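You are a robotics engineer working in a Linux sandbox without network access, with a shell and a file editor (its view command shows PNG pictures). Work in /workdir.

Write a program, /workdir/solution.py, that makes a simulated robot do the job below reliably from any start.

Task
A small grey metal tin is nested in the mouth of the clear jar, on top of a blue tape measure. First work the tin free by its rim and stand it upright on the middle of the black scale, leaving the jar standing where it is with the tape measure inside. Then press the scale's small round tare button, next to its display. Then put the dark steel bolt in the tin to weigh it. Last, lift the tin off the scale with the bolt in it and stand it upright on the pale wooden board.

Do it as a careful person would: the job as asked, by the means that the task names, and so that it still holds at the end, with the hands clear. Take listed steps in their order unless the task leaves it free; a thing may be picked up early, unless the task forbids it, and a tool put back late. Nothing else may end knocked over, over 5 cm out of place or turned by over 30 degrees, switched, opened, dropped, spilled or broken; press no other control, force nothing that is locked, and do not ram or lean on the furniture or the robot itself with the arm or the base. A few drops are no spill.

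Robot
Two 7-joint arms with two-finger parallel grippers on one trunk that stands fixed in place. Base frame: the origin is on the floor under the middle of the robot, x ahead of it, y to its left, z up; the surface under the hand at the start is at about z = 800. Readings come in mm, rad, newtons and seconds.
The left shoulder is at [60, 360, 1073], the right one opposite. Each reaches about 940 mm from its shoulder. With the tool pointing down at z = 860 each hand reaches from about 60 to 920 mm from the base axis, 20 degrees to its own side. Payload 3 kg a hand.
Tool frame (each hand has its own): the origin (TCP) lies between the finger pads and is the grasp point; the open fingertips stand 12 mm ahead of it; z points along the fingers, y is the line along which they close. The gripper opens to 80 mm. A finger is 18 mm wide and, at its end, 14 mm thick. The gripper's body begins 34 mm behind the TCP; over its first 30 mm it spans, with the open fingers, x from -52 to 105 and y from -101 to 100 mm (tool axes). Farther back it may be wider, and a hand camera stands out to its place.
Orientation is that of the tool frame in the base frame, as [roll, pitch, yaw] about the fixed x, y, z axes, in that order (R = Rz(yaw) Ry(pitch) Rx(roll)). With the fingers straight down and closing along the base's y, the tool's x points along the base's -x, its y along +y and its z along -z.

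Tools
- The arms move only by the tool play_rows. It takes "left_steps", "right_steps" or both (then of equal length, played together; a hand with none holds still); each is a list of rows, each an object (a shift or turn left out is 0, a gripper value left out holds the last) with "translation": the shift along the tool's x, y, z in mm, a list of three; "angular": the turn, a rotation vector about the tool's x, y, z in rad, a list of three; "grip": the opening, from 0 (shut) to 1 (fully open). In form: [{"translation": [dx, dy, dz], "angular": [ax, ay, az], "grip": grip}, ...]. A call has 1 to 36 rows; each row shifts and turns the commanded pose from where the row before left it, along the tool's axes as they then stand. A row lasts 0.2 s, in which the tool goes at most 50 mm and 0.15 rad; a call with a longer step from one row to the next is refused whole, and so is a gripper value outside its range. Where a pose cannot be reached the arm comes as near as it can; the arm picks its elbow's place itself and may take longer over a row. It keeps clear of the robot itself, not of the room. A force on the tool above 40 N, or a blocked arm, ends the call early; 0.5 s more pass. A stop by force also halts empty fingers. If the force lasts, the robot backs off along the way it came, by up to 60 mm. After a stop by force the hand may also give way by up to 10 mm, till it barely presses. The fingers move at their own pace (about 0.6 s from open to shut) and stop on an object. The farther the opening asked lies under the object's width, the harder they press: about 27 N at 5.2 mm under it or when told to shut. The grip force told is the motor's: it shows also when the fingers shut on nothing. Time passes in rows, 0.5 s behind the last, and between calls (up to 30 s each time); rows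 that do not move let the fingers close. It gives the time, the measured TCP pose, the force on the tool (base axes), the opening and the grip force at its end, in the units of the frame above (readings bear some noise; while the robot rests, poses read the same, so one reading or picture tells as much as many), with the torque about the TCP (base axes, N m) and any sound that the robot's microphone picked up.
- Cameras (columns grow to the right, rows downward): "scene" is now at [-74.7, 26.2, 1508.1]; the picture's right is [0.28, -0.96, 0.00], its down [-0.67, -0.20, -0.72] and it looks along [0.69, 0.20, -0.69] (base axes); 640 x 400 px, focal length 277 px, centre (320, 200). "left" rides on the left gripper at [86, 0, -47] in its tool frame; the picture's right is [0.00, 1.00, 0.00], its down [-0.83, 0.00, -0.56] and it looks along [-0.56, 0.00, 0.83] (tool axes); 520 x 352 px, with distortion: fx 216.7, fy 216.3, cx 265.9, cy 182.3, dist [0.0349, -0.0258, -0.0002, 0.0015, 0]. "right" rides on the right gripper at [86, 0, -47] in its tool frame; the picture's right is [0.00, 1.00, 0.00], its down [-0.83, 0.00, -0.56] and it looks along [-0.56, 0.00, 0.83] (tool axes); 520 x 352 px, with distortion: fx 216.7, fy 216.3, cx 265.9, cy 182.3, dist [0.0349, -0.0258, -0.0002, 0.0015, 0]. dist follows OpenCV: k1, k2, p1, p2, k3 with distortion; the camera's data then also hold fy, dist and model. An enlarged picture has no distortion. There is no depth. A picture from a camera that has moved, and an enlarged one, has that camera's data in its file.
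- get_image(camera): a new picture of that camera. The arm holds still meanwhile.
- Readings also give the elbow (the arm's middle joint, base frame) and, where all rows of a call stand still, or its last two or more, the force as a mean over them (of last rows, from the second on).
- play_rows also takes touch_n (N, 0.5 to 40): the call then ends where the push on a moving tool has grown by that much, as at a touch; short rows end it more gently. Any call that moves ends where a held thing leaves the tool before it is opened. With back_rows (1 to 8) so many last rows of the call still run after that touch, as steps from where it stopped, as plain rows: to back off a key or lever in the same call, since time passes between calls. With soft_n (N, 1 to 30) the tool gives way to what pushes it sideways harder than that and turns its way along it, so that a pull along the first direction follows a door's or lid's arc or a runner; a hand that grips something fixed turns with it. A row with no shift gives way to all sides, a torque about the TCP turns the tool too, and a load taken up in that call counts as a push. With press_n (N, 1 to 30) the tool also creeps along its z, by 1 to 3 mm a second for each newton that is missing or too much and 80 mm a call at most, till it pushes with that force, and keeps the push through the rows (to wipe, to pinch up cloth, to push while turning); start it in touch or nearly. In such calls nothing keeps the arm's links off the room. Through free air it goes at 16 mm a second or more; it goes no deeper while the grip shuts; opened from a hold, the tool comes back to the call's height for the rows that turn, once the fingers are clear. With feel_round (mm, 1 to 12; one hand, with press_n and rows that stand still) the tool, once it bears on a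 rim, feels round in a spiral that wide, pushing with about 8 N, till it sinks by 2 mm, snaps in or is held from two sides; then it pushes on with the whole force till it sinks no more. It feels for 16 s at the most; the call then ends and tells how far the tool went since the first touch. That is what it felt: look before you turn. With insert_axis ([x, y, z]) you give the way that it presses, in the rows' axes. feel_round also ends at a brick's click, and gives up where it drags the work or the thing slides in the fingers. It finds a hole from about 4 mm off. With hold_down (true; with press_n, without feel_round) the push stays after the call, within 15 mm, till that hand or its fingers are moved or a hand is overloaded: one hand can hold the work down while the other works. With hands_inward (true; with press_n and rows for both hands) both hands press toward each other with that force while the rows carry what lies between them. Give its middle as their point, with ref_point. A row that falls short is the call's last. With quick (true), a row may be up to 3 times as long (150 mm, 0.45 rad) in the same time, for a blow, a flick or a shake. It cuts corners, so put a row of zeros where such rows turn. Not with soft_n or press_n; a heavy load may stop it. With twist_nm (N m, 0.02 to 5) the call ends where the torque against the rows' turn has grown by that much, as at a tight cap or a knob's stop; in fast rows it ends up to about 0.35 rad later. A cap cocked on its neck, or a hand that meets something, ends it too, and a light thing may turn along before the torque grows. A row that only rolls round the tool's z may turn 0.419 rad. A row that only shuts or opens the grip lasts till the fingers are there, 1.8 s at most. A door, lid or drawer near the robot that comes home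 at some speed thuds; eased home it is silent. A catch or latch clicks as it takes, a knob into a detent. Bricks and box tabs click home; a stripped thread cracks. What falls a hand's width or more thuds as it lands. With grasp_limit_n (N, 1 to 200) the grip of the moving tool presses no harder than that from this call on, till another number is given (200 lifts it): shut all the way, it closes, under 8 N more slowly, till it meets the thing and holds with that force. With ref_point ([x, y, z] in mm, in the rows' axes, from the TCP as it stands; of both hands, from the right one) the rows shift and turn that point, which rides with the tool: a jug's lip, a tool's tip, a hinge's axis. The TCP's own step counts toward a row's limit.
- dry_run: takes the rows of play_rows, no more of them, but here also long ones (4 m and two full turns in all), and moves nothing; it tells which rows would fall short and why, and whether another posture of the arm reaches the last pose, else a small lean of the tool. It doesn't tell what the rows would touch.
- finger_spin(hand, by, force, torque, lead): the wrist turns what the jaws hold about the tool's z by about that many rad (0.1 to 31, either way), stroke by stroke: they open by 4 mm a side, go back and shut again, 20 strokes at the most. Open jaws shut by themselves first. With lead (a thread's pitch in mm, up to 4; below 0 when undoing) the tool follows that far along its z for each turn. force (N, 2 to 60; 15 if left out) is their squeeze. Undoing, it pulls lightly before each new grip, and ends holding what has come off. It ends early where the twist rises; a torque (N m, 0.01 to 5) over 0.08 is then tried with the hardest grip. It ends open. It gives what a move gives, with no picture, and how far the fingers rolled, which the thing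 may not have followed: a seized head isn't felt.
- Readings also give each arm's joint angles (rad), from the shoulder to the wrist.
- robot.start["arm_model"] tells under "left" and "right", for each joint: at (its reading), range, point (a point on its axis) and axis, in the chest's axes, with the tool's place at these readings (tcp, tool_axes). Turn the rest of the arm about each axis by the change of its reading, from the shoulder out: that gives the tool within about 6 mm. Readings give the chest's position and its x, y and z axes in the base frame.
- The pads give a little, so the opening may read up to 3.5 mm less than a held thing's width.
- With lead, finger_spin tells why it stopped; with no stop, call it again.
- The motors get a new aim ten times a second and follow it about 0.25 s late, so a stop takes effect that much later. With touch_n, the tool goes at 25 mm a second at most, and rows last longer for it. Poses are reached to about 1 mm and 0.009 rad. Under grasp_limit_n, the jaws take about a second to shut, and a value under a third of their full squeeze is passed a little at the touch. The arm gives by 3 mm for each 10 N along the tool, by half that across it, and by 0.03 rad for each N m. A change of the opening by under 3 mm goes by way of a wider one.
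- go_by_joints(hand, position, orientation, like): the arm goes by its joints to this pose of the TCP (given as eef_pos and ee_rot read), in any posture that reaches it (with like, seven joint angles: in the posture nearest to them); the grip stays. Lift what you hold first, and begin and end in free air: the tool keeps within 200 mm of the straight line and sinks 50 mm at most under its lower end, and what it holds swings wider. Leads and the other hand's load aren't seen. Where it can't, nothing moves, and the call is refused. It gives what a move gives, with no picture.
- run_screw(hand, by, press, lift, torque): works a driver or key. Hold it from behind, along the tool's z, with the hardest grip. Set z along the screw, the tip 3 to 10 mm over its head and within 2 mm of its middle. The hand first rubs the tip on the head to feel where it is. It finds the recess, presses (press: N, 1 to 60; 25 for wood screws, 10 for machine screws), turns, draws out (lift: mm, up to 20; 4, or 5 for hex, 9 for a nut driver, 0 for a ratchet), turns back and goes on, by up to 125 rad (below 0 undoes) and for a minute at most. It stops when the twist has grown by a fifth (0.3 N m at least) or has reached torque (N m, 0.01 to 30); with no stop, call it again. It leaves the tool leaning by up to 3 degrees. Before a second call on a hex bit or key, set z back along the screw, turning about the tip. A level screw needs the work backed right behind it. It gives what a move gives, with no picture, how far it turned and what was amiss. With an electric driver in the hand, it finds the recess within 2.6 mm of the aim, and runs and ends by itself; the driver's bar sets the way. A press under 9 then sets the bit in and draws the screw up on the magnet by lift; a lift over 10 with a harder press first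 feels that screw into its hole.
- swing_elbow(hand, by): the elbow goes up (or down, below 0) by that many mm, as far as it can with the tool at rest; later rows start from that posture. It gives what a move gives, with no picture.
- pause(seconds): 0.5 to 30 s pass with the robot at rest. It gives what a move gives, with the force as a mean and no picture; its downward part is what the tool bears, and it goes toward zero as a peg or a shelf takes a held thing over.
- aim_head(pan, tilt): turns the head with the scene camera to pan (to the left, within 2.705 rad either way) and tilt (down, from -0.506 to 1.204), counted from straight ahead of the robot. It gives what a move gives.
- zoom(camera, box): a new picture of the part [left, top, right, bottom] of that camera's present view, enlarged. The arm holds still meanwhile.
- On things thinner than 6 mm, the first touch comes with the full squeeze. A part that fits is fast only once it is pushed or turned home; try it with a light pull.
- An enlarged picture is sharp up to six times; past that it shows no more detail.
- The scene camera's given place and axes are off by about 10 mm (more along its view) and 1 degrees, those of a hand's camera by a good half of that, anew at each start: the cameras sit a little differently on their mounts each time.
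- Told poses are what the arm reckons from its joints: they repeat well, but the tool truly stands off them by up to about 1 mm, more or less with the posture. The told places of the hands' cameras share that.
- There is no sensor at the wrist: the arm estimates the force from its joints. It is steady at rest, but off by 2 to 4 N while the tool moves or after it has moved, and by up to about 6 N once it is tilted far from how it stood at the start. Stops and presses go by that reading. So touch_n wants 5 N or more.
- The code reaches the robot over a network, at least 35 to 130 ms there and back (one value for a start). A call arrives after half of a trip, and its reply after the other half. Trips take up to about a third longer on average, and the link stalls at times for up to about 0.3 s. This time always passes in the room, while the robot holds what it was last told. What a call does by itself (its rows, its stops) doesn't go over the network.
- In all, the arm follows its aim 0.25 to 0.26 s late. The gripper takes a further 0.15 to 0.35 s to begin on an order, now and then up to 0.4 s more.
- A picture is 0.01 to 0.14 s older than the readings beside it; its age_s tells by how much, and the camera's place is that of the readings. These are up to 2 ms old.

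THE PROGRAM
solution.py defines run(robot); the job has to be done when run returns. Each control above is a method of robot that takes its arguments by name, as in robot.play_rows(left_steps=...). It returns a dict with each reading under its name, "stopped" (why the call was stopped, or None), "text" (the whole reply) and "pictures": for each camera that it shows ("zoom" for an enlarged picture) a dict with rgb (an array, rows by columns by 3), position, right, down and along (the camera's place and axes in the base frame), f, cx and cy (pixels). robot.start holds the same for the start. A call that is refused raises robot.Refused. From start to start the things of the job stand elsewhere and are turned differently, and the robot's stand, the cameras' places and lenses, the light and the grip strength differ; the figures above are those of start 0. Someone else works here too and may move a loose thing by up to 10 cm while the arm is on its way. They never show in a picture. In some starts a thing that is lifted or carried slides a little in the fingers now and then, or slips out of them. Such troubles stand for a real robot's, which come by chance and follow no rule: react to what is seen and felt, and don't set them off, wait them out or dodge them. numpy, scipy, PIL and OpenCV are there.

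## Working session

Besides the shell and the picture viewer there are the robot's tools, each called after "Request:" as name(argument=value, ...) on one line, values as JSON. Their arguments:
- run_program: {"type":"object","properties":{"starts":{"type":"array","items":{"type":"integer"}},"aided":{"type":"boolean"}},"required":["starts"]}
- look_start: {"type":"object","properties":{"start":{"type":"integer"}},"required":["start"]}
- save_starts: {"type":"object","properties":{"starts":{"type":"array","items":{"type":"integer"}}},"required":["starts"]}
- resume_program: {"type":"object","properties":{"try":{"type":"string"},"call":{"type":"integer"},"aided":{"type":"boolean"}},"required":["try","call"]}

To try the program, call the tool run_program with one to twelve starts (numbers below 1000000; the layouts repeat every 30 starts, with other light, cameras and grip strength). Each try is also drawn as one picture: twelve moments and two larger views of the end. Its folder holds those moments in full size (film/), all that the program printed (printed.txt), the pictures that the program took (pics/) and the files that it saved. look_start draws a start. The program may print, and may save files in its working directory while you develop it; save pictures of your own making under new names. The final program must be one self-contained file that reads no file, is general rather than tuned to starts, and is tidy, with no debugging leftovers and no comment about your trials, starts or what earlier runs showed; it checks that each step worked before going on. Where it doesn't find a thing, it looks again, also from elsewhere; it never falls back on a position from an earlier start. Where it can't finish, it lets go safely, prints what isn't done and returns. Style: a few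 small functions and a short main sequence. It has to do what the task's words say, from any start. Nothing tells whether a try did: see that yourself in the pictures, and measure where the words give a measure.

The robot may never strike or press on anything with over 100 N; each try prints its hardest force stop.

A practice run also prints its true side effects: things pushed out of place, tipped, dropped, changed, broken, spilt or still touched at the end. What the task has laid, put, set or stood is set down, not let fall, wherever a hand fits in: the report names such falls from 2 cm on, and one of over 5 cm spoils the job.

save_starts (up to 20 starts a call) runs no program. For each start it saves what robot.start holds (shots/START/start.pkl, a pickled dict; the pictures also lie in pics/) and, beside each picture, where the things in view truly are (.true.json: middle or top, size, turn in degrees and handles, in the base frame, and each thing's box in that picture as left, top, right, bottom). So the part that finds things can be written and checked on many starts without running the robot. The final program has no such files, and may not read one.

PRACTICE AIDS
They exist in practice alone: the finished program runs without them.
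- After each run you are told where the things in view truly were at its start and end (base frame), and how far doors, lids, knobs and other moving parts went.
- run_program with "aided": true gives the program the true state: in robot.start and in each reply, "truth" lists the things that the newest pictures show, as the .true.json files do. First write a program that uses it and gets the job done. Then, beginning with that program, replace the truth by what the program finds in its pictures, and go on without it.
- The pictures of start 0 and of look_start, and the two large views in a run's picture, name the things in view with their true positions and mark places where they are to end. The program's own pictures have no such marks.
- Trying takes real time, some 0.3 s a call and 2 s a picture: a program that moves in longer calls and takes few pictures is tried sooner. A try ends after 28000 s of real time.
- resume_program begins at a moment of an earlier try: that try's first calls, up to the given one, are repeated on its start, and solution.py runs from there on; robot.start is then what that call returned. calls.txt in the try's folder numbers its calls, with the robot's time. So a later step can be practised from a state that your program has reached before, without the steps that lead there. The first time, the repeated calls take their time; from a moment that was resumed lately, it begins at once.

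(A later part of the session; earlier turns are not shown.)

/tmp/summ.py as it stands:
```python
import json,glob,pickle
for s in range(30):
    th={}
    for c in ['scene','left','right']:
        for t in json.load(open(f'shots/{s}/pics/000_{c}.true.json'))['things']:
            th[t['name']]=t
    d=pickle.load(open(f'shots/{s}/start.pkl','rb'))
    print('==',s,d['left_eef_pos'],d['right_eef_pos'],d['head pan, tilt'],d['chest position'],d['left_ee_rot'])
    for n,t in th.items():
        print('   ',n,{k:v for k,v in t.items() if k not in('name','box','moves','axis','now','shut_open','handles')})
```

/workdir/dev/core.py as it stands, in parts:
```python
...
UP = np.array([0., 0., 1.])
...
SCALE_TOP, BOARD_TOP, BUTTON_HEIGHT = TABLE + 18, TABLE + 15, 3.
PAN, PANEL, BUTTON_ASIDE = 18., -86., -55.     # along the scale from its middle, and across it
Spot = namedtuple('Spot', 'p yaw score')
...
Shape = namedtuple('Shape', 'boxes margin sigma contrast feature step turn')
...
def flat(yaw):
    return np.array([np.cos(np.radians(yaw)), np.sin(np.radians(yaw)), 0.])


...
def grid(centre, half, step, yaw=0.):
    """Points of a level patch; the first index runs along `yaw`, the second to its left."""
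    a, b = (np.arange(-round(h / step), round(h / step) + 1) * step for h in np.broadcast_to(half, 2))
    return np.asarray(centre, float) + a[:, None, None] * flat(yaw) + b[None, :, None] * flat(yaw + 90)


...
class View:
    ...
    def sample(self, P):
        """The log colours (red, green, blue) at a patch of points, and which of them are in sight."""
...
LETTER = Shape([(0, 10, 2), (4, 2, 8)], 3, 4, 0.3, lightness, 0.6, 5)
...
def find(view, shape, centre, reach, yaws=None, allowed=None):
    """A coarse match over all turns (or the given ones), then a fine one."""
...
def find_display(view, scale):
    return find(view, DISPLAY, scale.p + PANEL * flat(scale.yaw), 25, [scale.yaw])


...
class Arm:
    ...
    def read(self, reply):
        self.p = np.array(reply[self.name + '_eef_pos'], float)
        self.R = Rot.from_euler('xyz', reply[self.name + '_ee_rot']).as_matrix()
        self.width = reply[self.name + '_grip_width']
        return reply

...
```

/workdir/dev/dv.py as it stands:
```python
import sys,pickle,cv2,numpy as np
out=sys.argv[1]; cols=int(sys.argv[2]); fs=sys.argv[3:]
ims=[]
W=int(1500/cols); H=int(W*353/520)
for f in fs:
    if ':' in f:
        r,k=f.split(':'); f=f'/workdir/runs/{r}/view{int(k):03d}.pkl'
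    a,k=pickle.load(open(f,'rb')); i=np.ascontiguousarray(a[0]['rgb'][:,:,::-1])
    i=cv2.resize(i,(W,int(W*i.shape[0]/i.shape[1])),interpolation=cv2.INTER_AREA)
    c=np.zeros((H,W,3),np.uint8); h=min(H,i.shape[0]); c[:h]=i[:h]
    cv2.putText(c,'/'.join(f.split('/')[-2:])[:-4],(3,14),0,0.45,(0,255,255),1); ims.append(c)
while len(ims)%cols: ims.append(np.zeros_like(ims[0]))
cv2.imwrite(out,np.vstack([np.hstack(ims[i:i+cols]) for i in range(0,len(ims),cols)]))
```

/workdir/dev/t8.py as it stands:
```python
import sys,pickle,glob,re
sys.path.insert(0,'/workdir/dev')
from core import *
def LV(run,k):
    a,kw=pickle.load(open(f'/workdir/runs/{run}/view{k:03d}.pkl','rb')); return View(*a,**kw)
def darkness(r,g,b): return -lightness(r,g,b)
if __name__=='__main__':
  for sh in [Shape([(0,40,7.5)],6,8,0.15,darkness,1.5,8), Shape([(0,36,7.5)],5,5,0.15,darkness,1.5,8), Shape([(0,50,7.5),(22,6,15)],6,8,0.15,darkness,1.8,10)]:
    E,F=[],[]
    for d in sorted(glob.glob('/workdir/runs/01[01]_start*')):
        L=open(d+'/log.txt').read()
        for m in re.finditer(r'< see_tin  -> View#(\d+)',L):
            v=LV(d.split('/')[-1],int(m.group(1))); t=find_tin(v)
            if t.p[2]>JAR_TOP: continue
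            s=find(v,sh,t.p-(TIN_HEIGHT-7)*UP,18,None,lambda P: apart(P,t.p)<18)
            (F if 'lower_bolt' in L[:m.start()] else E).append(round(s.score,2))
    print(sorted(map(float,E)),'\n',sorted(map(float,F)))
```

Request:
run_program(starts=[145,147,149,144,129,120,122,123,124,125,126,127])

```text
start 145: the program ran to its end; ended at 197 s after 103 calls; force stops 0; side effects: none; picture: runs/012_start145/film.png
truly, at the start (base frame, mm): small tin middle [760.0, -126.0, 906.0], turned -90.0 degrees; kitchen scale pan top [618.0, 160.0, 818.0], turned -90.0 degrees; kitchen scale tare button middle [514.0, 105.0, 819.0], slid to -0.0 (shut 0.0, open 2.0); bolt middle [751.0, -19.0, 806.0], turned -136.0 degrees; cage base board middle [535.0, -116.0, 807.0], turned -84.0 degrees; bottle cap middle [839.0, -331.0, 995.0], turned -70.0 degrees; kitchen scale middle [600.0, 160.0, 809.0], turned -90.0 degrees
truly, at the end (base frame, mm): small tin middle [538.0, -117.0, 850.0], turned -90.0 degrees; kitchen scale pan top [618.0, 160.0, 818.0], turned -90.0 degrees; kitchen scale tare button middle [514.0, 105.0, 819.0], slid to -0.0 (shut 0.0, open 2.0); bolt middle [541.0, -110.0, 825.0], turned -66.0 degrees; cage base board middle [535.0, -116.0, 807.0], turned -84.0 degrees; brush jar middle [760.0, -130.0, 860.0], turned -90.0 degrees; tape measure middle [760.0, -130.0, 837.0], turned -90.0 degrees; kitchen scale middle [600.0, 160.0, 809.0], turned -90.0 degrees; bottle cap middle [839.0, -331.0, 995.0], turned -70.0 degrees; water bottle middle [839.0, -331.0, 899.0], turned -70.0 degrees; wire frame middle [863.0, -331.0, 808.0], turned -92.0 degrees; wire frame middle [867.0, -330.0, 812.0], turned -92.0 degrees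; wire frame middle [863.0, -327.0, 801.0], turned -91.0 degrees; wire frame middle [873.0, -322.0, 814.0], turned -84.0 degrees; wire frame middle [871.0, -327.0, 810.0], turned -84.0 degrees; wire frame middle [868.0, -332.0, 805.0], turned -91.0 degrees
truly, parts that move: kitchen scale tare button slides from 0 (shut) to 2 (open) mm: -0 at the start, -0 to 1.5 on the way, -0 at the end; row of wire tips turns from 0 (shut) to 120 (open) degrees: -0 at the start, -0 to -0 on the way, -0 at the end; row of wire ends turns from 0 (shut) to 100 (open) degrees: -0 at the start, -0 to -0 on the way, -0 at the end; long-nose pliers handle turns from 0 (shut) to 30 (open) degrees: 0 at the start, 0 to 0 on the way, 0 at the end; row of wire tips turns from 0 (shut) to 120 (open) degrees: -0 at the start, -0 to -0 on the way, -0 at the end; row of wire tips turns from 0 (shut) to 120 (open) degrees: -0 at the start, -0 to -0 on the way, -0 at the end; row of wire tips turns from 0 (shut) to 120 (open) degrees: -0 at the start, -0 to -0 on the way, -0 at the end; row of wire tips turns from 0 (shut) to 120 (open) degrees: -0 at the start, -0 to -0 on the way, -0 at the end
Done.
time 196.7 calls 103 views 28

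start 147: the program ran to its end; ended at 197 s after 103 calls; force stops 0; side effects: none; picture: runs/012_start147/film.png
truly, at the start (base frame, mm): small tin middle [809.0, -126.0, 906.0], turned -90.0 degrees; kitchen scale pan top [668.0, 160.0, 818.0], turned -90.0 degrees; kitchen scale tare button middle [564.0, 105.0, 819.0], slid to -0.0 (shut 0.0, open 2.0); bolt middle [818.0, 16.0, 806.0], turned -13.0 degrees; cage base board middle [615.0, -317.0, 807.0], turned 4.0 degrees; bottle cap middle [889.0, -331.0, 995.0], turned -70.0 degrees; kitchen scale middle [650.0, 160.0, 809.0], turned -90.0 degrees; water bottle middle [889.0, -331.0, 899.0], turned -70.0 degrees
truly, at the end (base frame, mm): small tin middle [615.0, -319.0, 850.0], turned -111.0 degrees; kitchen scale pan top [668.0, 160.0, 818.0], turned -90.0 degrees; kitchen scale tare button middle [564.0, 105.0, 819.0], slid to -0.0 (shut 0.0, open 2.0); bolt middle [610.0, -314.0, 825.0], turned 98.0 degrees; cage base board middle [615.0, -317.0, 807.0], turned 4.0 degrees; bottle cap middle [889.0, -331.0, 995.0], turned -70.0 degrees; kitchen scale middle [650.0, 160.0, 809.0], turned -90.0 degrees
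truly, parts that move: kitchen scale tare button slides from 0 (shut) to 2 (open) mm: -0 at the start, -0 to 1.5 on the way, -0 at the end; long-nose pliers handle turns from 0 (shut) to 30 (open) degrees: 0 at the start, 0 to 0 on the way, 0 at the end; row of wire tips turns from 0 (shut) to 120 (open) degrees: -0 at the start, -0 to -0 on the way, -0 at the end; row of wire ends turns from 0 (shut) to 100 (open) degrees: 0 at the start, 0 to 0 on the way, 0 at the end; row of wire tips turns from 0 (shut) to 120 (open) degrees: -0 at the start, -0 to -0 on the way, -0 at the end
Done.
time 196.7 calls 103 views 28

start 149: the program ran to its end; ended at 201 s after 104 calls; force stops 0; side effects: none; picture: runs/012_start149/film.png
truly, at the start (base frame, mm): small tin middle [809.0, -126.0, 906.0], turned -90.0 degrees; kitchen scale pan top [668.0, 160.0, 818.0], turned -90.0 degrees; kitchen scale tare button middle [564.0, 105.0, 819.0], slid to -0.0 (shut 0.0, open 2.0); bolt middle [796.0, 90.0, 806.0], turned -138.0 degrees; cage base board middle [626.0, -158.0, 807.0], turned -82.0 degrees; kitchen scale middle [650.0, 160.0, 809.0], turned -90.0 degrees
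truly, at the end (base frame, mm): small tin middle [629.0, -160.0, 850.0], turned -95.0 degrees; kitchen scale pan top [668.0, 160.0, 818.0], turned -90.0 degrees; kitchen scale tare button middle [564.0, 105.0, 819.0], slid to -0.0 (shut 0.0, open 2.0); bolt middle [624.0, -144.0, 825.0], turned -51.0 degrees; cage base board middle [626.0, -158.0, 807.0], turned -82.0 degrees; bottle cap middle [889.0, -331.0, 995.0], turned -70.0 degrees; kitchen scale middle [650.0, 160.0, 809.0], turned -90.0 degrees
truly, parts that move: kitchen scale tare button slides from 0 (shut) to 2 (open) mm: -0 at the start, -0 to 1.5 on the way, -0 at the end; long-nose pliers handle turns from 0 (shut) to 30 (open) degrees: 0 at the start, 0 to 0 on the way, 0 at the end; row of wire tips turns from 0 (shut) to 120 (open) degrees: -0 at the start, -0 to -0 on the way, -0 at the end; row of wire tips turns from 0 (shut) to 120 (open) degrees: -0 at the start, -0 to -0 on the way, -0 at the end; row of wire ends turns from 0 (shut) to 100 (open) degrees: 0 at the start, 0 to 0 on the way, 0 at the end; row of wire tips turns from 0 (shut) to 120 (open) degrees: -0 at the start, -0 to -0 on the way, -0 at the end
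Done.
time 201.3 calls 104 views 28

start 144: the program ran to its end; ended at 199 s after 105 calls; force stops 0; side effects: none; picture: runs/012_start144/film.png
truly, at the start (base frame, mm): small tin middle [759.0, -76.0, 906.0], turned -90.0 degrees; kitchen scale pan top [618.0, 210.0, 818.0], turned -90.0 degrees; kitchen scale tare button middle [514.0, 155.0, 819.0], slid to -0.0 (shut 0.0, open 2.0); bolt middle [863.0, 178.0, 806.0], turned 5.0 degrees; cage base board middle [548.0, -39.0, 807.0], turned -87.0 degrees; bottle cap middle [839.0, -281.0, 995.0], turned -70.0 degrees; kitchen scale middle [600.0, 210.0, 809.0], turned -90.0 degrees; brush jar middle [760.0, -80.0, 860.0], turned -90.0 degrees; tape measure middle [760.0, -80.0, 837.0], turned -90.0 degrees; water bottle middle [839.0, -281.0, 899.0], turned -70.0 degrees
truly, at the end (base frame, mm): small tin middle [552.0, -40.0, 850.0], turned -85.0 degrees; kitchen scale pan top [618.0, 210.0, 818.0], turned -90.0 degrees; kitchen scale tare button middle [514.0, 155.0, 819.0], slid to -0.0 (shut 0.0, open 2.0); bolt middle [554.0, -36.0, 825.0], turned -57.0 degrees; cage base board middle [548.0, -39.0, 807.0], turned -87.0 degrees; kitchen scale middle [600.0, 210.0, 809.0], turned -90.0 degrees; bottle cap middle [839.0, -281.0, 995.0], turned -70.0 degrees
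truly, parts that move: kitchen scale tare button slides from 0 (shut) to 2 (open) mm: -0 at the start, -0 to 1.5 on the way, -0 at the end; long-nose pliers handle turns from 0 (shut) to 30 (open) degrees: 0 at the start, 0 to 0 on the way, -0 at the end; row of wire ends turns from 0 (shut) to 100 (open) degrees: -0 at the start, -0 to -0 on the way, -0 at the end; row of wire ends turns from 0 (shut) to 100 (open) degrees: -0 at the start, -0 to -0 on the way, -0 at the end; row of wire tips turns from 0 (shut) to 120 (open) degrees: -0 at the start, -0 to -0 on the way, -0 at the end; row of wire tips turns from 0 (shut) to 120 (open) degrees: -0 at the start, -0 to -0 on the way, -0 at the end; row of wire ends turns from 0 (shut) to 100 (open) degrees: 0 at the start, 0 to 0 on the way, 0 at the end; row of wire tips turns from 0 (shut) to 120 (open) degrees: -0 at the start, -0 to -0 on the way, -0 at the end
Done.
time 199.3 calls 105 views 28

start 129: the program ran to its end; ended at 197 s after 103 calls; force stops 0; side effects: none; picture: runs/012_start129/film.png
truly, at the start (base frame, mm): small tin middle [809.0, -126.0, 906.0], turned -90.0 degrees; kitchen scale pan top [668.0, 160.0, 818.0], turned -90.0 degrees; kitchen scale tare button middle [564.0, 105.0, 819.0], slid to -0.0 (shut 0.0, open 2.0); bolt middle [899.0, 105.0, 806.0], turned 0.0 degrees; cage base board middle [667.0, -219.0, 807.0], turned -89.0 degrees; kitchen scale middle [650.0, 160.0, 809.0], turned -90.0 degrees
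truly, at the end (base frame, mm): small tin middle [671.0, -220.0, 850.0], turned -102.0 degrees; kitchen scale pan top [668.0, 160.0, 818.0], turned -90.0 degrees; kitchen scale tare button middle [564.0, 105.0, 819.0], slid to -0.0 (shut 0.0, open 2.0); bolt middle [674.0, -219.0, 825.0], turned 98.0 degrees; cage base board middle [667.0, -219.0, 807.0], turned -89.0 degrees; bottle cap middle [889.0, -331.0, 995.0], turned -70.0 degrees; kitchen scale middle [650.0, 160.0, 809.0], turned -90.0 degrees
truly, parts that move: kitchen scale tare button slides from 0 (shut) to 2 (open) mm: -0 at the start, -0 to 1.6 on the way, -0 at the end; long-nose pliers handle turns from 0 (shut) to 30 (open) degrees: 0 at the start, 0 to 0 on the way, 0 at the end; row of wire tips turns from 0 (shut) to 120 (open) degrees: -0 at the start, -0 to -0 on the way, -0 at the end; row of wire tips turns from 0 (shut) to 120 (open) degrees: -0 at the start, -0 to -0 on the way, -0 at the end
Done.
time 196.7 calls 103 views 28

start 120: the program ran to its end; ended at 197 s after 104 calls; force stops 0; side effects: none; picture: runs/012_start120/film.png
truly, at the start (base frame, mm): small tin middle [809.0, -126.0, 906.0], turned -90.0 degrees; kitchen scale pan top [668.0, 160.0, 818.0], turned -90.0 degrees; kitchen scale tare button middle [564.0, 105.0, 819.0], slid to -0.0 (shut 0.0, open 2.0); bolt middle [856.0, 78.0, 806.0], turned 173.0 degrees; cage base board middle [608.0, -81.0, 807.0], turned 85.0 degrees; bottle cap middle [889.0, -331.0, 995.0], turned -70.0 degrees; brush jar middle [810.0, -130.0, 860.0], turned -90.0 degrees; water bottle middle [889.0, -331.0, 899.0], turned -70.0 degrees; tape measure middle [810.0, -130.0, 837.0], turned -90.0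 degrees
truly, at the end (base frame, mm): small tin middle [612.0, -82.0, 850.0], turned -88.0 degrees; kitchen scale pan top [668.0, 160.0, 818.0], turned -90.0 degrees; kitchen scale tare button middle [564.0, 105.0, 819.0], slid to -0.0 (shut 0.0, open 2.0); bolt middle [618.0, -79.0, 825.0], turned 106.0 degrees; cage base board middle [608.0, -81.0, 807.0], turned 85.0 degrees; bottle cap middle [889.0, -331.0, 995.0], turned -70.0 degrees; kitchen scale middle [650.0, 160.0, 809.0], turned -90.0 degrees
truly, parts that move: kitchen scale tare button slides from 0 (shut) to 2 (open) mm: -0 at the start, -0 to 1.7 on the way, -0 at the end; long-nose pliers handle turns from 0 (shut) to 30 (open) degrees: 0 at the start, 0 to 0 on the way, 0 at the end; row of wire tips turns from 0 (shut) to 120 (open) degrees: -0 at the start, -0 to -0 on the way, -0 at the end; row of wire ends turns from 0 (shut) to 100 (open) degrees: -0 at the start, -0 to -0 on the way, -0 at the end; row of wire tips turns from 0 (shut) to 120 (open) degrees: -0 at the start, -0 to -0 on the way, -0 at the end; row of wire tips turns from 0 (shut) to 120 (open) degrees: -0 at the start, -0 to -0 on the way, -0 at the end
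Done.
time 196.8 calls 104 views 28

start 122: the program ran to its end; ended at 139 s after 82 calls; force stops 0; side effects: none; picture: runs/012_start122/film.png
truly, at the start (base frame, mm): small tin middle [759.0, -76.0, 906.0], turned -90.0 degrees; kitchen scale pan top [618.0, 210.0, 818.0], turned -90.0 degrees; kitchen scale tare button middle [514.0, 155.0, 819.0], slid to -0.0 (shut 0.0, open 2.0); bolt middle [823.0, 165.0, 806.0], turned 87.0 degrees; cage base board middle [581.0, -190.0, 807.0], turned -75.0 degrees; bottle cap middle [839.0, -281.0, 995.0], turned -70.0 degrees; kitchen scale middle [600.0, 210.0, 809.0], turned -90.0 degrees
truly, at the end (base frame, mm): small tin middle [621.0, 208.0, 853.0], turned -69.0 degrees; kitchen scale pan top [618.0, 210.0, 818.0], turned -90.0 degrees; kitchen scale tare button middle [514.0, 155.0, 819.0], slid to -0.0 (shut 0.0, open 2.0); bolt middle [606.0, 422.0, 806.0], turned 164.0 degrees; cage base board middle [581.0, -190.0, 807.0], turned -75.0 degrees; kitchen scale middle [600.0, 210.0, 809.0], turned -90.0 degrees; bottle cap middle [839.0, -281.0, 995.0], turned -70.0 degrees
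truly, parts that move: kitchen scale tare button slides from 0 (shut) to 2 (open) mm: -0 at the start, -0 to -0 on the way, -0 at the end; long-nose pliers handle turns from 0 (shut) to 30 (open) degrees: 0 at the start, 0 to 0 on the way, 0 at the end; row of wire ends turns from 0 (shut) to 100 (open) degrees: -0 at the start, -0 to -0 on the way, -0 at the end; row of wire ends turns from 0 (shut) to 100 (open) degrees: -0 at the start, -0 to -0 on the way, -0 at the end; row of wire tips turns from 0 (shut) to 120 (open) degrees: -0 at the start, -0 to -0 on the way, -0 at the end; row of wire tips turns from 0 (shut) to 120 (open) degrees: -0 at the start, -0 to -0 on the way, -0 at the end; row of wire ends turns from 0 (shut) to 100 (open) degrees: -0 at the start, -0 to -0 on the way, -0 at the end; row of wire ends turns from 0 (shut) to 100 (open) degrees: -0 at the start, -0 to -0 on the way, -0 at the end
Not done: taring the scale, weighing the bolt in the tin, standing the tin on the board (the scale does not tare).
time 139.1 calls 82 views 29

start 123: the program ran to its end; ended at 201 s after 103 calls; force stops 0; side effects: none; picture: runs/012_start123/film.png
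truly, at the start (base frame, mm): small tin middle [809.0, -126.0, 906.0], turned -90.0 degrees; kitchen scale pan top [668.0, 160.0, 818.0], turned -90.0 degrees; kitchen scale tare button middle [564.0, 105.0, 819.0], slid to -0.0 (shut 0.0, open 2.0); bolt middle [844.0, 73.0, 806.0], turned -152.0 degrees; cage base board middle [662.0, -90.0, 807.0], turned 97.0 degrees; bottle cap middle [889.0, -331.0, 995.0], turned -70.0 degrees; brush jar middle [810.0, -130.0, 860.0], turned -90.0 degrees; tape measure middle [810.0, -130.0, 837.0], turned -90.0 degrees; water bottle middle [889.0, -331.0, 899.0], turned -70.0 degrees; kitchen scale middle [650.0, 160.0, 809.0], turned -90.0 degrees
truly, at the end (base frame, mm): small tin middle [669.0, -91.0, 850.0], turned -87.0 degrees; kitchen scale pan top [668.0, 160.0, 818.0], turned -90.0 degrees; kitchen scale tare button middle [564.0, 105.0, 819.0], slid to -0.0 (shut 0.0, open 2.0); bolt middle [671.0, -91.0, 825.0], turned -65.0 degrees; cage base board middle [662.0, -90.0, 807.0], turned 97.0 degrees; bottle cap middle [889.0, -331.0, 995.0], turned -70.0 degrees; kitchen scale middle [650.0, 160.0, 809.0], turned -90.0 degrees
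truly, parts that move: kitchen scale tare button slides from 0 (shut) to 2 (open) mm: -0 at the start, -0 to 1.6 on the way, -0 at the end; long-nose pliers handle turns from 0 (shut) to 30 (open) degrees: 0 at the start, 0 to 0 on the way, 0 at the end; row of wire tips turns from 0 (shut) to 120 (open) degrees: -0 at the start, -0 to -0 on the way, -0 at the end; row of wire ends turns from 0 (shut) to 100 (open) degrees: -0 at the start, -0 to -0 on the way, -0 at the end; row of wire tips turns from 0 (shut) to 120 (open) degrees: -0 at the start, -0 to -0 on the way, -0 at the end; row of wire tips turns from 0 (shut) to 120 (open) degrees: -0 at the start, -0 to -0 on the way, -0 at the end; row of wire ends turns from 0 (shut) to 100 (open) degrees: 0 at the start, 0 to 0 on the way, 0 at the end
Done.
time 200.7 calls 103 views 28

start 124: the program ran to its end; ended at 209 s after 115 calls; force stops 0; side effects: none; picture: runs/012_start124/film.png
truly, at the start (base frame, mm): small tin middle [810.0, -126.0, 906.0], turned -90.0 degrees; kitchen scale pan top [668.0, 160.0, 818.0], turned -90.0 degrees; kitchen scale tare button middle [564.0, 105.0, 819.0], slid to -0.0 (shut 0.0, open 2.0); bolt middle [808.0, 193.0, 806.0], turned -25.0 degrees; cage base board middle [585.0, -132.0, 807.0], turned -93.0 degrees; bottle cap middle [889.0, -331.0, 995.0], turned -70.0 degrees; water bottle middle [889.0, -331.0, 899.0], turned -70.0 degrees; brush jar middle [810.0, -130.0, 860.0], turned -90.0 degrees; tape measure middle [810.0, -130.0, 837.0], turned -90.0 degrees; kitchen scale middle [650.0, 160.0, 809.0], turned -90.0 degrees; wire frame middle [917.0, -330.0, 812.0], turned -92.0 degrees; wire frame middle [913.0, -331.0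, 808.0], turned -92.0 degrees; wire frame middle [923.0, -322.0, 814.0], turned -84.0 degrees; wire frame middle [921.0, -327.0, 810.0], turned -84.0 degrees; wire frame middle [918.0, -332.0, 805.0], turned -91.0 degrees; wire frame middle [913.0, -327.0, 801.0], turned -91.0 degrees
truly, at the end (base frame, mm): small tin middle [587.0, -135.0, 850.0], turned -95.0 degrees; kitchen scale pan top [668.0, 160.0, 818.0], turned -90.0 degrees; kitchen scale tare button middle [564.0, 105.0, 819.0], slid to -0.0 (shut 0.0, open 2.0); bolt middle [578.0, -123.0, 825.0], turned -45.0 degrees; cage base board middle [585.0, -132.0, 807.0], turned -93.0 degrees; bottle cap middle [889.0, -331.0, 995.0], turned -70.0 degrees; kitchen scale middle [650.0, 160.0, 809.0], turned -90.0 degrees
truly, parts that move: kitchen scale tare button slides from 0 (shut) to 2 (open) mm: -0 at the start, -0 to 1.5 on the way, -0 at the end; long-nose pliers handle turns from 0 (shut) to 30 (open) degrees: 0 at the start, 0 to 0 on the way, 0 at the end; row of wire tips turns from 0 (shut) to 120 (open) degrees: -0 at the start, -0 to -0 on the way, -0 at the end; row of wire ends turns from 0 (shut) to 100 (open) degrees: -0 at the start, -0 to -0 on the way, -0 at the end; row of wire tips turns from 0 (shut) to 120 (open) degrees: -0 at the start, -0 to -0 on the way, -0 at the end; row of wire tips turns from 0 (shut) to 120 (open) degrees: -0 at the start, -0 to -0 on the way, -0 at the end; row of wire ends turns from 0 (shut) to 100 (open) degrees: 0 at the start, 0 to 0 on the way, 0 at the end
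Done.
time 209.2 calls 115 views 33

start 125: the program ran to its end; ended at 180 s after 92 calls; force stops 0; side effects: none; picture: runs/012_start125/film.png
truly, at the start (base frame, mm): small tin middle [810.0, -126.0, 906.0], turned -90.0 degrees; kitchen scale pan top [668.0, 160.0, 818.0], turned -90.0 degrees; kitchen scale tare button middle [564.0, 105.0, 819.0], slid to -0.0 (shut 0.0, open 2.0); bolt middle [890.0, 100.0, 806.0], turned -92.0 degrees; cage base board middle [624.0, -284.0, 807.0], turned 179.0 degrees; bottle cap middle [889.0, -331.0, 995.0], turned -70.0 degrees; kitchen scale middle [650.0, 160.0, 809.0], turned -90.0 degrees; water bottle middle [889.0, -331.0, 899.0], turned -70.0 degrees
truly, at the end (base frame, mm): small tin middle [626.0, -287.0, 850.0], turned -99.0 degrees; kitchen scale pan top [668.0, 160.0, 818.0], turned -90.0 degrees; kitchen scale tare button middle [564.0, 105.0, 819.0], slid to -0.0 (shut 0.0, open 2.0); bolt middle [619.0, -287.0, 825.0], turned -67.0 degrees; cage base board middle [624.0, -284.0, 807.0], turned 179.0 degrees; bottle cap middle [889.0, -331.0, 995.0], turned -70.0 degrees; kitchen scale middle [650.0, 160.0, 809.0], turned -90.0 degrees
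truly, parts that move: kitchen scale tare button slides from 0 (shut) to 2 (open) mm: -0 at the start, -0 to 1.5 on the way, -0 at the end; long-nose pliers handle turns from 0 (shut) to 30 (open) degrees: 0 at the start, 0 to 0 on the way, 0 at the end; row of wire tips turns from 0 (shut) to 120 (open) degrees: -0 at the start, -0 to -0 on the way, -0 at the end; row of wire ends turns from 0 (shut) to 100 (open) degrees: -0 at the start, -0 to -0 on the way, -0 at the end; row of wire tips turns from 0 (shut) to 120 (open) degrees: -0 at the start, -0 to -0 on the way, -0 at the end; row of wire ends turns from 0 (shut) to 100 (open) degrees: 0 at the start, 0 to 0 on the way, 0 at the end; row of wire tips turns from 0 (shut) to 120 (open) degrees: -0 at the start, -0 to -0 on the way, -0 at the end
Done.
time 179.9 calls 92 views 27

start 126: the program ran to its end; ended at 196 s after 103 calls; force stops 0; side effects: none; picture: runs/012_start126/film.png
truly, at the start (base frame, mm): small tin middle [809.0, -76.0, 906.0], turned -90.0 degrees; kitchen scale pan top [668.0, 210.0, 818.0], turned -90.0 degrees; kitchen scale tare button middle [564.0, 155.0, 819.0], slid to -0.0 (shut 0.0, open 2.0); bolt middle [849.0, 73.0, 806.0], turned 34.0 degrees; cage base board middle [623.0, -177.0, 807.0], turned 59.0 degrees; bottle cap middle [889.0, -281.0, 995.0], turned -70.0 degrees; kitchen scale middle [650.0, 210.0, 809.0], turned -90.0 degrees; water bottle middle [889.0, -281.0, 899.0], turned -70.0 degrees; brush jar middle [810.0, -80.0, 860.0], turned -90.0 degrees; tape measure middle [810.0, -80.0, 837.0], turned -90.0 degrees
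truly, at the end (base frame, mm): small tin middle [624.0, -179.0, 850.0], turned -97.0 degrees; kitchen scale pan top [668.0, 210.0, 818.0], turned -90.0 degrees; kitchen scale tare button middle [564.0, 155.0, 819.0], slid to -0.0 (shut 0.0, open 2.0); bolt middle [618.0, -176.0, 825.0], turned 120.0 degrees; cage base board middle [623.0, -177.0, 807.0], turned 59.0 degrees; kitchen scale middle [650.0, 210.0, 809.0], turned -90.0 degrees; bottle cap middle [889.0, -281.0, 995.0], turned -70.0 degrees
truly, parts that move: kitchen scale tare button slides from 0 (shut) to 2 (open) mm: -0 at the start, -0 to 1.6 on the way, -0 at the end; long-nose pliers handle turns from 0 (shut) to 30 (open) degrees: 0 at the start, 0 to 0 on the way, 0 at the end; row of wire ends turns from 0 (shut) to 100 (open) degrees: 0 at the start, 0 to 0 on the way, 0 at the end; row of wire tips turns from 0 (shut) to 120 (open) degrees: -0 at the start, -0 to -0 on the way, -0 at the end; row of wire tips turns from 0 (shut) to 120 (open) degrees: -0 at the start, -0 to -0 on the way, -0 at the end; row of wire tips turns from 0 (shut) to 120 (open) degrees: -0 at the start, -0 to -0 on the way, -0 at the end
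Done.
time 196.4 calls 103 views 28

start 127: the program ran to its end; ended at 180 s after 94 calls; force stops 0; side effects: none; picture: runs/012_start127/film.png
truly, at the start (base frame, mm): small tin middle [860.0, -126.0, 906.0], turned -90.0 degrees; kitchen scale pan top [718.0, 160.0, 818.0], turned -90.0 degrees; kitchen scale tare button middle [614.0, 105.0, 819.0], slid to -0.0 (shut 0.0, open 2.0); bolt middle [903.0, 173.0, 806.0], turned 134.0 degrees; cage base board middle [664.0, -264.0, 807.0], turned -105.0 degrees
truly, at the end (base frame, mm): small tin middle [667.0, -263.0, 850.0], turned -108.0 degrees; kitchen scale pan top [718.0, 160.0, 818.0], turned -90.0 degrees; kitchen scale tare button middle [614.0, 105.0, 819.0], slid to -0.0 (shut 0.0, open 2.0); bolt middle [675.0, -262.0, 825.0], turned 85.0 degrees; cage base board middle [664.0, -264.0, 807.0], turned -105.0 degrees
truly, parts that move: kitchen scale tare button slides from 0 (shut) to 2 (open) mm: -0 at the start, -0 to 1.5 on the way, -0 at the end; long-nose pliers handle turns from 0 (shut) to 30 (open) degrees: 0 at the start, 0 to 0 on the way, 0 at the end
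Done.
time 179.9 calls 94 views 27
```

```bash
cd /workdir; python3 dev/summ.py 012; grep -E "find_button|find_scale" runs/012_start122/log.txt | cut -c1-150; sed -n '/> tare/,/< reads_zero/p' runs/012_start124/log.txt | cut -c1-150 | head -50; grep -h find_button runs/01[12]_*/log.txt | sed -E 's/.*, ([0-9.]+)\) \[.*/\1/' | sort | tr '\n' ' '
```

```text
012_start120 pb pb tin dz+2 w4.3/4.3/4.3 z:T tin dz+0 w4.7/4.7/4.7 | Done. time 196.8 calls 104 views 28
012_start122 pb tin dz+2 w4.9/4.9/4.9 | Not done: taring the scale, weighing the bolt in the tin, standing the tin on the board (the scale d time 139.1 calls 82 views 29
012_start123 pb pb tin dz+0 w4.7/4.3/4.3 z:T tin dz+2 w4.7/4.7/4.3 | Done. time 200.7 calls 103 views 28
012_start124 pb pb tin dz+4 w4.5/4.5/4.2 z:T tin dz+4 w4.5/9.2/4.8 | Done. time 209.2 calls 115 views 33
012_start125 pb tin dz+2 w4.3/4.3/4.3 z:T tin dz+1 w4.3/4.1/4.1 | Done. time 179.9 calls 92 views 27
012_start126 pb pb tin dz+0 w5.0/4.8/4.8 z:T tin dz+1 w5.0/5.0/5.0 | Done. time 196.4 calls 103 views 28
012_start127 pb tin dz+2 w4.6/4.6/4.6 z:T tin dz+2 w5.0/4.8/4.8 | Done. time 179.9 calls 94 views 27
012_start129 pb pb tin dz+1 w4.5/4.5/4.2 z:T tin dz+0 w4.8/4.8/4.8 | Done. time 196.7 calls 103 views 28
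012_start144 pb pb tin dz+2 w4.6/4.6/4.6 z:T tin dz+3 w4.6/4.6/4.6 | Done. time 199.3 calls 105 views 28
012_start145 pb pb tin dz+3 w4.9/4.9/4.9 z:T tin dz+1 w4.9/4.9/4.9 | Done. time 196.7 calls 103 views 28
012_start147 pb pb tin dz+1 w4.7/4.7/4.7 z:T tin dz+1 w5.0/5.0/5.0 | Done. time 196.7 calls 103 views 28
012_start149 pb pb tin dz+1 w4.7/4.7/4.4 z:T tin dz+4 w4.9/4.9/4.7 | Done. time 201.3 calls 104 views 28
   2    1.3   = find_scale View#2 -> Spot([606.7 182.7 818. ], 0.0, 0.93) [1.0s]
  28   54.7       = find_scale View#11 -> Spot([601.3 208.  818. ], 0.0, 0.88) [0.5s]
  46   83.6       = find_scale View#15 -> Spot([602.7 208.  818. ], 0.0, 0.88) [0.7s]
  51   89.0   = find_button View#17 Spot([602.7 208.  818. ], 0.0, 0.88) -> Spot([514.2 153.5 821. ], 0.0, 0.46) [0.1s]
  53   92.7         = find_scale View#18 -> Spot([602.7 209.3 818. ], 0.0, 0.88) [0.5s]
  58   97.8   = find_button View#20 Spot([602.7 209.3 818. ], 0.0, 0.88) -> Spot([514.2 153.5 821. ], 0.0, 0.47) [0.1s]
  60  101.6         = find_scale View#21 -> Spot([602.7 208.  818. ], 0.0, 0.88) [0.5s]
  65  106.6   = find_button View#23 Spot([602.7 208.  818. ], 0.0, 0.88) -> Spot([514.  153.3 821. ], 0.0, 0.47) [0.1s]
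  67  110.4         = find_scale View#24 -> Spot([602.7 208.  818. ], 0.0, 0.88) [0.5s]
  72  115.5   = find_button View#26 Spot([602.7 208.  818. ], 0.0, 0.88) -> Spot([514.2 153.5 821. ], 0.0, 0.46) [0.1s]
  74  119.3         = find_scale View#27 -> Spot([601.3 209.3 818. ], 0.0, 0.88) [0.5s]
  64  105.6 > tare 
  65  105.6   = choose right 'the button' [5] 0  -> ([569.  103.7 834.6], R(h 2, lean 26)) [0.0s]
  66  109.1   . r 10  [570.1 103.  924.2] R(h 3, lean 26) w 0.0 F [-0. -1.  2.] 
  67  109.1   = find_button View#20 Spot([653.3 158.7 818. ], 0.0, 0.88) -> Spot([565.1 103.5 821. ], 1.0, 0.72) [0.1s]
  68  111.0   . r 6  [567.1 103.7 847. ] R(h 2, lean 26) w 0.0 F [-1.  0.  2.] 
  69  114.0   . r 13 {'touch_n': 6} [567.  104.5 833.6] R(h 2, lean 26) w 0.0 F [-0. -0.  2.] STOP row 12 (right hand): touch; the commanded pose now 
  69  114.0   = feel right [566.8 103.5 826.6] 6 835.6 -> True [0.0s]
  70  115.9   . r 7  [566.6 103.3 924.2] R(h 2, lean 26) w 0.0 F [-2. -1.  0.] 
  71  118.0   > reads_zero  right
  72  121.3     . r 10  [548.1 136.5 993.1] R(h 45, lean 30) w 80.1 F [-1. -1.  0.] 
  73  121.3     = read_zero View#21 Spot([653.3 158.7 818. ], 0.0, 0.88) -> np.True_ [0.1s]
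  73  121.3   < reads_zero  -> np.True_ 
0.46 0.46 0.47 0.47 0.52 0.56 0.60 0.60 0.61 0.61 0.63 0.63 0.63 0.65 0.66 0.67 0.70 0.70 0.71 0.71 0.71 0.72 0.72 0.72 0.73 0.75 
```

```bash
cd /workdir; sed -n "/> tin_to_board/,\$p" runs/012_start124/log.txt | cut -c1-170; for r in runs/01[12]_*; do grep find_button $r/log.txt | head -1 | sed -E "s/.*View#([0-9]+).*, ([0-9.]+)\) \[.*/\2 ${r#runs/}:\1/"; done | sort | head -8 | tee /tmp/l; python3 dev/dv.py viz/m.png 4 $(cut -d' ' -f2 /tmp/l)
```

```text
  85  159.2 > tin_to_board 
  85  159.2   > move_tin   'board' [7] 0
  85  159.2     > see_board 
  86  163.0       . r 18  [ 908.1 -567.  1122.6] R(h -24, lean 30) w 80.1 F [-2. -1.  1.] 
  87  163.0       = find_board View#24 -> Spot([1020. -384.  815.], 0.0, 0.44) [0.5s]
  88  164.6       . r 6  [ 908.3 -566.8 1124.1] R(h -24, lean 30) w 80.1 F [-1. -1.  0.] 
  89  164.6       = find_board View#25 -> Spot([1025.3 -385.3  815. ], 0.0, 0.44) [0.5s]
  90  169.9       . r 19  [ 597.7   73.2 1113. ] R(h 39, lean 34) w 80.1 F [-0. -2.  2.] 
  91  169.9       = find_board View#26 -> Spot([ 587.3 -130.7  815. ], 87.2, 0.56) [0.5s]
  92  172.6       . r 8  [ 591.8 -166.9 1112. ] R(h 20, lean 34) w 80.1 F [-0. -1.  0.] 
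  93  172.6       = find_board View#27 -> Spot([ 586. -134.  815.], 87.2, 0.86) [0.5s]
  93  172.6     < see_board  -> [ 586. -134.  815.] 
  93  172.6     > see_tin  right [677.5 159.8 885.2]
  94  175.9       . r 11  [645.6 131.8 996.7] R(h 40, lean 34) w 80.1 F [-1. -2. -0.] 
  95  175.9       = spot_rim (View#28) -> Rim([681.5 155.8 890. ], tilt 0.0@0, 0.77) [0.1s]
  95  175.9       = fit_rim (View#28) Rim([681.5 155.8 890. ], tilt 0.0@0, 0.77) -> Rim([680.5 157.8 889.6], tilt 1.9@-5, 1.00) [0.0s]
  95  175.9     < see_tin  -> View#28 
  95  175.9     > pinch_tin  View#28
  96  175.9       = choose right 'the tin' [10] 40  -> ([703.8 129.7 876.6], R(h 40, lean 26)) [0.0s]
  97  178.2       . r 5  [703.6 129.2 931.7] R(h 40, lean 26) w 40.0 F [-1. -2. -0.] 
  98  178.2       = fit_rim (View#28, View#29) Rim([680.5 157.8 889.6], tilt 1.9@-5, 1.00) -> Rim([680.2 157.9 889.7], tilt 0.2@-160, 0.82) [0.0s]
  99  178.2       = choose right 'the tin' [10] 40  -> ([703.6 129.9 876.7], R(h 40, lean 26)) [0.0s]
 100  179.3       . r 2  [704.1 129.9 908.8] R(h 40, lean 26) w 40.0 F [-1. -0.  2.] 
 101  184.1       . r 21 {'touch_n': 7} [704.  129.5 875.4] R(h 40, lean 26) w 40.0 F [-1. -1.  1.] 
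 101  184.1       = feel right [703.6 129.9 876.7] 7 876.7 -> False [0.0s]
 102  185.4       . r 1  [704.  129.6 875.4] R(h 40, lean 26) w 4.5 F [-1. -1.  1.] 
 103  187.0       . r 5  [703.6 129.1 900.7] R(h 40, lean 26) w 9.2 F [-1. -1. -2.] 
 103  187.0     < pinch_tin  -> True 
 103  187.0     > stand_tin  'board' [7] 0
 104  187.0       = choose right 'board' [5] 24  -> ([ 600.6 -168.1  870.6], R(h 23, lean 26)) [0.0s]
 105  190.9       . r 16  [ 600.5 -166.9  899.5] R(h 23, lean 26) w 4.8 F [-1. -1.  1.] 
 106  190.9       > let_go right 870.6
 107  195.6         . r 36 {'touch_n': 6} [ 599.8 -166.9  874.5] R(h 23, lean 26) w 4.8 F [-2. -2.  1.] STOP row 18 (right hand): touch; the commanded pose now lies on th
 108  196.8         . r 36 {'touch_n': 6} [ 599.8 -166.9  874.4] R(h 23, lean 26) w 4.8 F [-1. -2.  2.] STOP row 3 (right hand): touch; the commanded pose now lies on the
 108  196.8         = feel right [ 600.5 -166.9  800. ] 6 870.6 -> True [0.0s]
 109  198.0         . r 1  [ 599.8 -166.8  874.3] R(h 23, lean 26) w 24.6 F [-1. -2.  1.] 
 110  199.3         . r 4  [ 600.5 -167.9  923.6] R(h 23, lean 26) w 24.6 F [-2. -0.  1.] 
 110  199.3     < stand_tin  -> [ 585.9 -133.7  877. ] 
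 110  199.3     > see_board 
 111  201.9       . r 6  [ 547.8 -151.4 1058.4] R(h 23, lean 34) w 80.1 F [-2. -1. -2.] 
 112  201.9       = find_board View#31 -> Spot([ 587.3 -134.   815. ], 87.2, 0.83) [0.4s]
 112  201.9     < see_board  -> [ 587.3 -134.   815. ] 
 112  201.9     > see_tin  right [ 585.9 -133.7  885. ]
 113  203.7       . r 4  [ 546.5 -152.2  997.7] R(h 23, lean 34) w 80.1 F [-2. -1.  2.] 
 114  203.7       = spot_rim (View#32) -> Rim([ 587.9 -135.7  880. ], tilt 0.0@0, 0.80) [0.1s]
 114  203.7       = fit_rim (View#32) Rim([ 587.9 -135.7  880. ], tilt 0.0@0, 0.80) -> Rim([ 588.2 -135.5  887.2], tilt 6.3@172, 0.97) [0.0s]
 114  203.7     < see_tin  -> View#32 
 114  203.7   < move_tin  -> View#32 
 114  203.7   = holds_bolt View#32 Rim([ 588.2 -135.5  887.2], tilt 6.3@172, 0.97) -> True [0.0s]
 114  203.7 > withdraw 
 114  203.7   > park right
 115  209.2     . r 24  [ 479.4 -419.7 1119.6] R(h -90, lean 0) w 80.1 F [0. 1. 1.] 
0.46 012_start122:17
0.52 012_start144:18
0.56 012_start120:18
0.60 011_start20:19
0.60 012_start145:18
0.61 011_start16:19
0.61 011_start22:19
0.63 011_start14:19
```

View /workdir/viz/m.png

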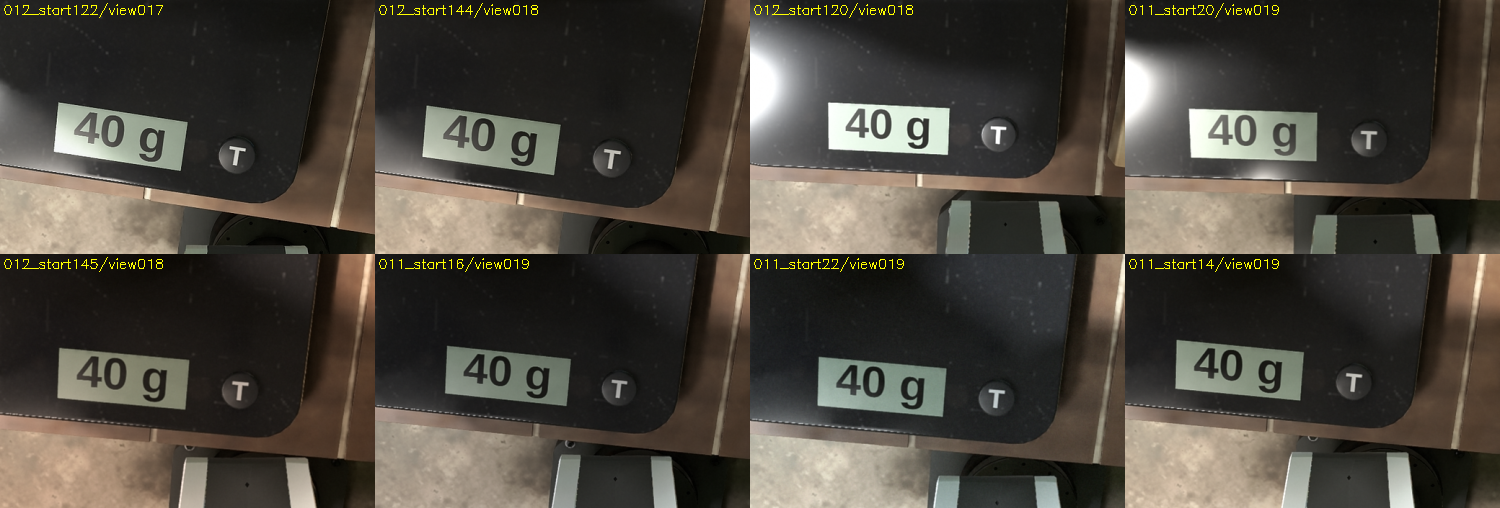

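```bash
cd /workdir; head -8 runs/012_start124/log.txt | cut -c1-150; for r in runs/01[012]_*; do grep find_board $r/log.txt | head -1 | sed -E "s/.*View#([0-9]+).*, ([0-9.]+)\) \[.*/\2 ${r#runs/}:\1/"; done | sort > /tmp/l;  cut -c1-4 /tmp/l | tr '\n' ' '; python3 dev/dv.py viz/m.png 3 012_start124:2 $(head -5 /tmp/l | cut -d' ' -f2); cd dev; cat > t12.py <<'EOF'
from t8 import *
for d in sorted(glob.glob('/workdir/runs/01[012]_start*')):
    L=open(d+'/log.txt').read(); m=re.search(r'find_button View#(\d+) Spot\(\[([^]]*)\], ([-\d.]+)',L)
    if not m: continue
    v=LV(d.split('/')[-1],int(m.group(1))); sc=Spot(np.array(m.group(2).split(),float),float(m.group(3)),1)
    D=find_display(v,sc); b=D.p + BUTTON_ASIDE * flat(D.yaw + 90) + BUTTON_HEIGHT * UP
    l=find(v,LETTER,b,8,[D.yaw]); seen=v.sample(grid(l.p,8,1))[1].mean()
    v.free[:]=1
    print(d[-12:],f'display {D.score:.2f} letter {l.score:.2f} seen {seen:.2f} unmasked {find(v,LETTER,b,8,[D.yaw]).score:.2f}', np.round(l.p-b,1), [round(find(v,Shape(bx,3,4,0.3,lightness,.6,5),b,8,[D.yaw]).score,2) for bx in ([(0,7,1.5),(3,1.5,6)],[(0,8,1.6),(3.3,1.6,6.5)],[(0,6.5,1.3),(2.7,1.3,5.5)])])
EOF
python3 t12.py
```

```text
   0    0.0 > survey 
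   2    1.2   = find_scale View#2 -> Spot([634.7 168.  818. ], 0.8, 0.87) [0.9s]
   2    1.2   = find_board View#2 -> Spot([ 578.7 -130.7  815. ], 88.8, 0.59) [0.7s]
   4    4.1   = find_board View#3 -> Spot([ 584. -140.  815.], 88.0, 0.52) [0.6s]
   6    6.3   = find_board View#4 -> Spot([1017.3 -600.   815. ], 156.0, 0.61) [0.6s]
   6    6.3   > calibrate right
   8   11.4     . r 19  [ 718.3 -282.7 1064.7] R(h -90, lean 20) w 80.1 F [-1.  2.  1.] 
  10   16.1     . r 20  [ 721.8 -125.8 1113.6] R(h 20, lean 34) w 80.1 F [-2. -1.  0.] 
0.59 0.66 0.69 0.72 0.72 0.72 0.73 0.73 0.73 0.74 0.75 0.75 0.76 0.77 0.77 0.78 0.78 0.79 0.80 0.83 0.84 0.86 0.86 0.88 0.92 s/010_start1 display 0.93 letter 0.72 seen 1.00 unmasked 0.72 [ 0.6 -0.2  0. ] [np.float64(0.63), np.float64(0.68), np.float64(0.56)]
/011_start13 display 0.93 letter 0.72 seen 1.00 unmasked 0.72 [ 0.  -0.6  0. ] [np.float64(0.6), np.float64(0.66), np.float64(0.53)]
/011_start14 display 0.94 letter 0.63 seen 1.00 unmasked 0.63 [ 0.4 -0.4  0. ] [np.float64(0.62), np.float64(0.65), np.float64(0.56)]
/011_start15 display 0.95 letter 0.63 seen 1.00 unmasked 0.63 [ 0.2 -0.2  0. ] [np.float64(0.61), np.float64(0.64), np.float64(0.55)]
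/011_start16 display 0.94 letter 0.61 seen 1.00 unmasked 0.61 [ 0.2 -0.6  0. ] [np.float64(0.61), np.float64(0.63), np.float64(0.55)]
/011_start17 display 0.92 letter 0.71 seen 1.00 unmasked 0.71 [ 0.6 -1.   0. ] [np.float64(0.58), np.float64(0.63), np.float64(0.51)]
/011_start18 display 0.94 letter 0.67 seen 1.00 unmasked 0.67 [ 0.4 -0.4  0. ] [np.float64(0.59), np.float64(0.63), np.float64(0.53)]
/011_start19 display 0.94 letter 0.66 seen 1.00 unmasked 0.66 [ 0.  -0.6  0. ] [np.float64(0.62), np.float64(0.66), np.float64(0.56)]
/011_start20 display 0.94 letter 0.60 seen 1.00 unmasked 0.60 [ 0.4 -0.6  0. ] [np.float64(0.58), np.float64(0.6), np.float64(0.53)]
/011_start21 display 0.93 letter 0.73 seen 1.00 unmasked 0.73 [ 0.8 -1.   0. ] [np.float64(0.58), np.float64(0.64), np.float64(0.52)]
/011_start22 display 0.93 letter 0.61 seen 1.00 unmasked 0.61 [ 0.  -0.6  0. ] [np.float64(0.59), np.float64(0.63), np.float64(0.54)]
/011_start23 display 0.93 letter 0.70 seen 1.00 unmasked 0.70 [ 0.4 -0.6  0. ] [np.float64(0.61), np.float64(0.66), np.float64(0.54)]
012_start120 display 0.94 letter 0.56 seen 1.00 unmasked 0.56 [ 0.4 -0.2  0. ] [np.float64(0.54), np.float64(0.56), np.float64(0.5)]
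012_start122 display 0.93 letter 0.46 seen 1.00 unmasked 0.46 [0. 0. 0.] [np.float64(0.56), np.float64(0.56), np.float64(0.53)]
012_start123 display 0.93 letter 0.71 seen 1.00 unmasked 0.71 [0. 0. 0.] [np.float64(0.63), np.float64(0.68), np.float64(0.56)]
012_start124 display 0.94 letter 0.72 seen 1.00 unmasked 0.72 [-0.2 -0.2  0. ] [np.float64(0.62), np.float64(0.66), np.float64(0.55)]
012_start125 display 0.94 letter 0.71 seen 1.00 unmasked 0.71 [-0.2 -0.4  0. ] [np.float64(0.6), np.float64(0.65), np.float64(0.53)]
012_start126 display 0.93 letter 0.64 seen 1.00 unmasked 0.64 [-0.2 -0.2  0. ] [np.float64(0.62), np.float64(0.65), np.float64(0.55)]
012_start127 display 0.93 letter 0.70 seen 1.00 unmasked 0.70 [-0.2  0.   0. ] [np.float64(0.65), np.float64(0.69), np.float64(0.59)]
012_start129 display 0.93 letter 0.65 seen 1.00 unmasked 0.65 [0.2 0.2 0. ] [np.float64(0.63), np.float64(0.67), np.float64(0.57)]
012_start144 display 0.93 letter 0.52 seen 1.00 unmasked 0.52 [ 0.  -0.6  0. ] [np.float64(0.59), np.float64(0.6), np.float64(0.55)]
012_start145 display 0.95 letter 0.60 seen 1.00 unmasked 0.60 [ 0.2 -0.4  0. ] [np.float64(0.6), np.float64(0.62), np.float64(0.54)]
012_start147 display 0.93 letter 0.75 seen 1.00 unmasked 0.75 [ 0.6 -0.2  0. ] [np.float64(0.62), np.float64(0.68), np.float64(0.55)]
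012_start149 display 0.93 letter 0.72 seen 1.00 unmasked 0.72 [-0.2  0.   0. ] [np.float64(0.64), np.float64(0.68), np.float64(0.57)]
```

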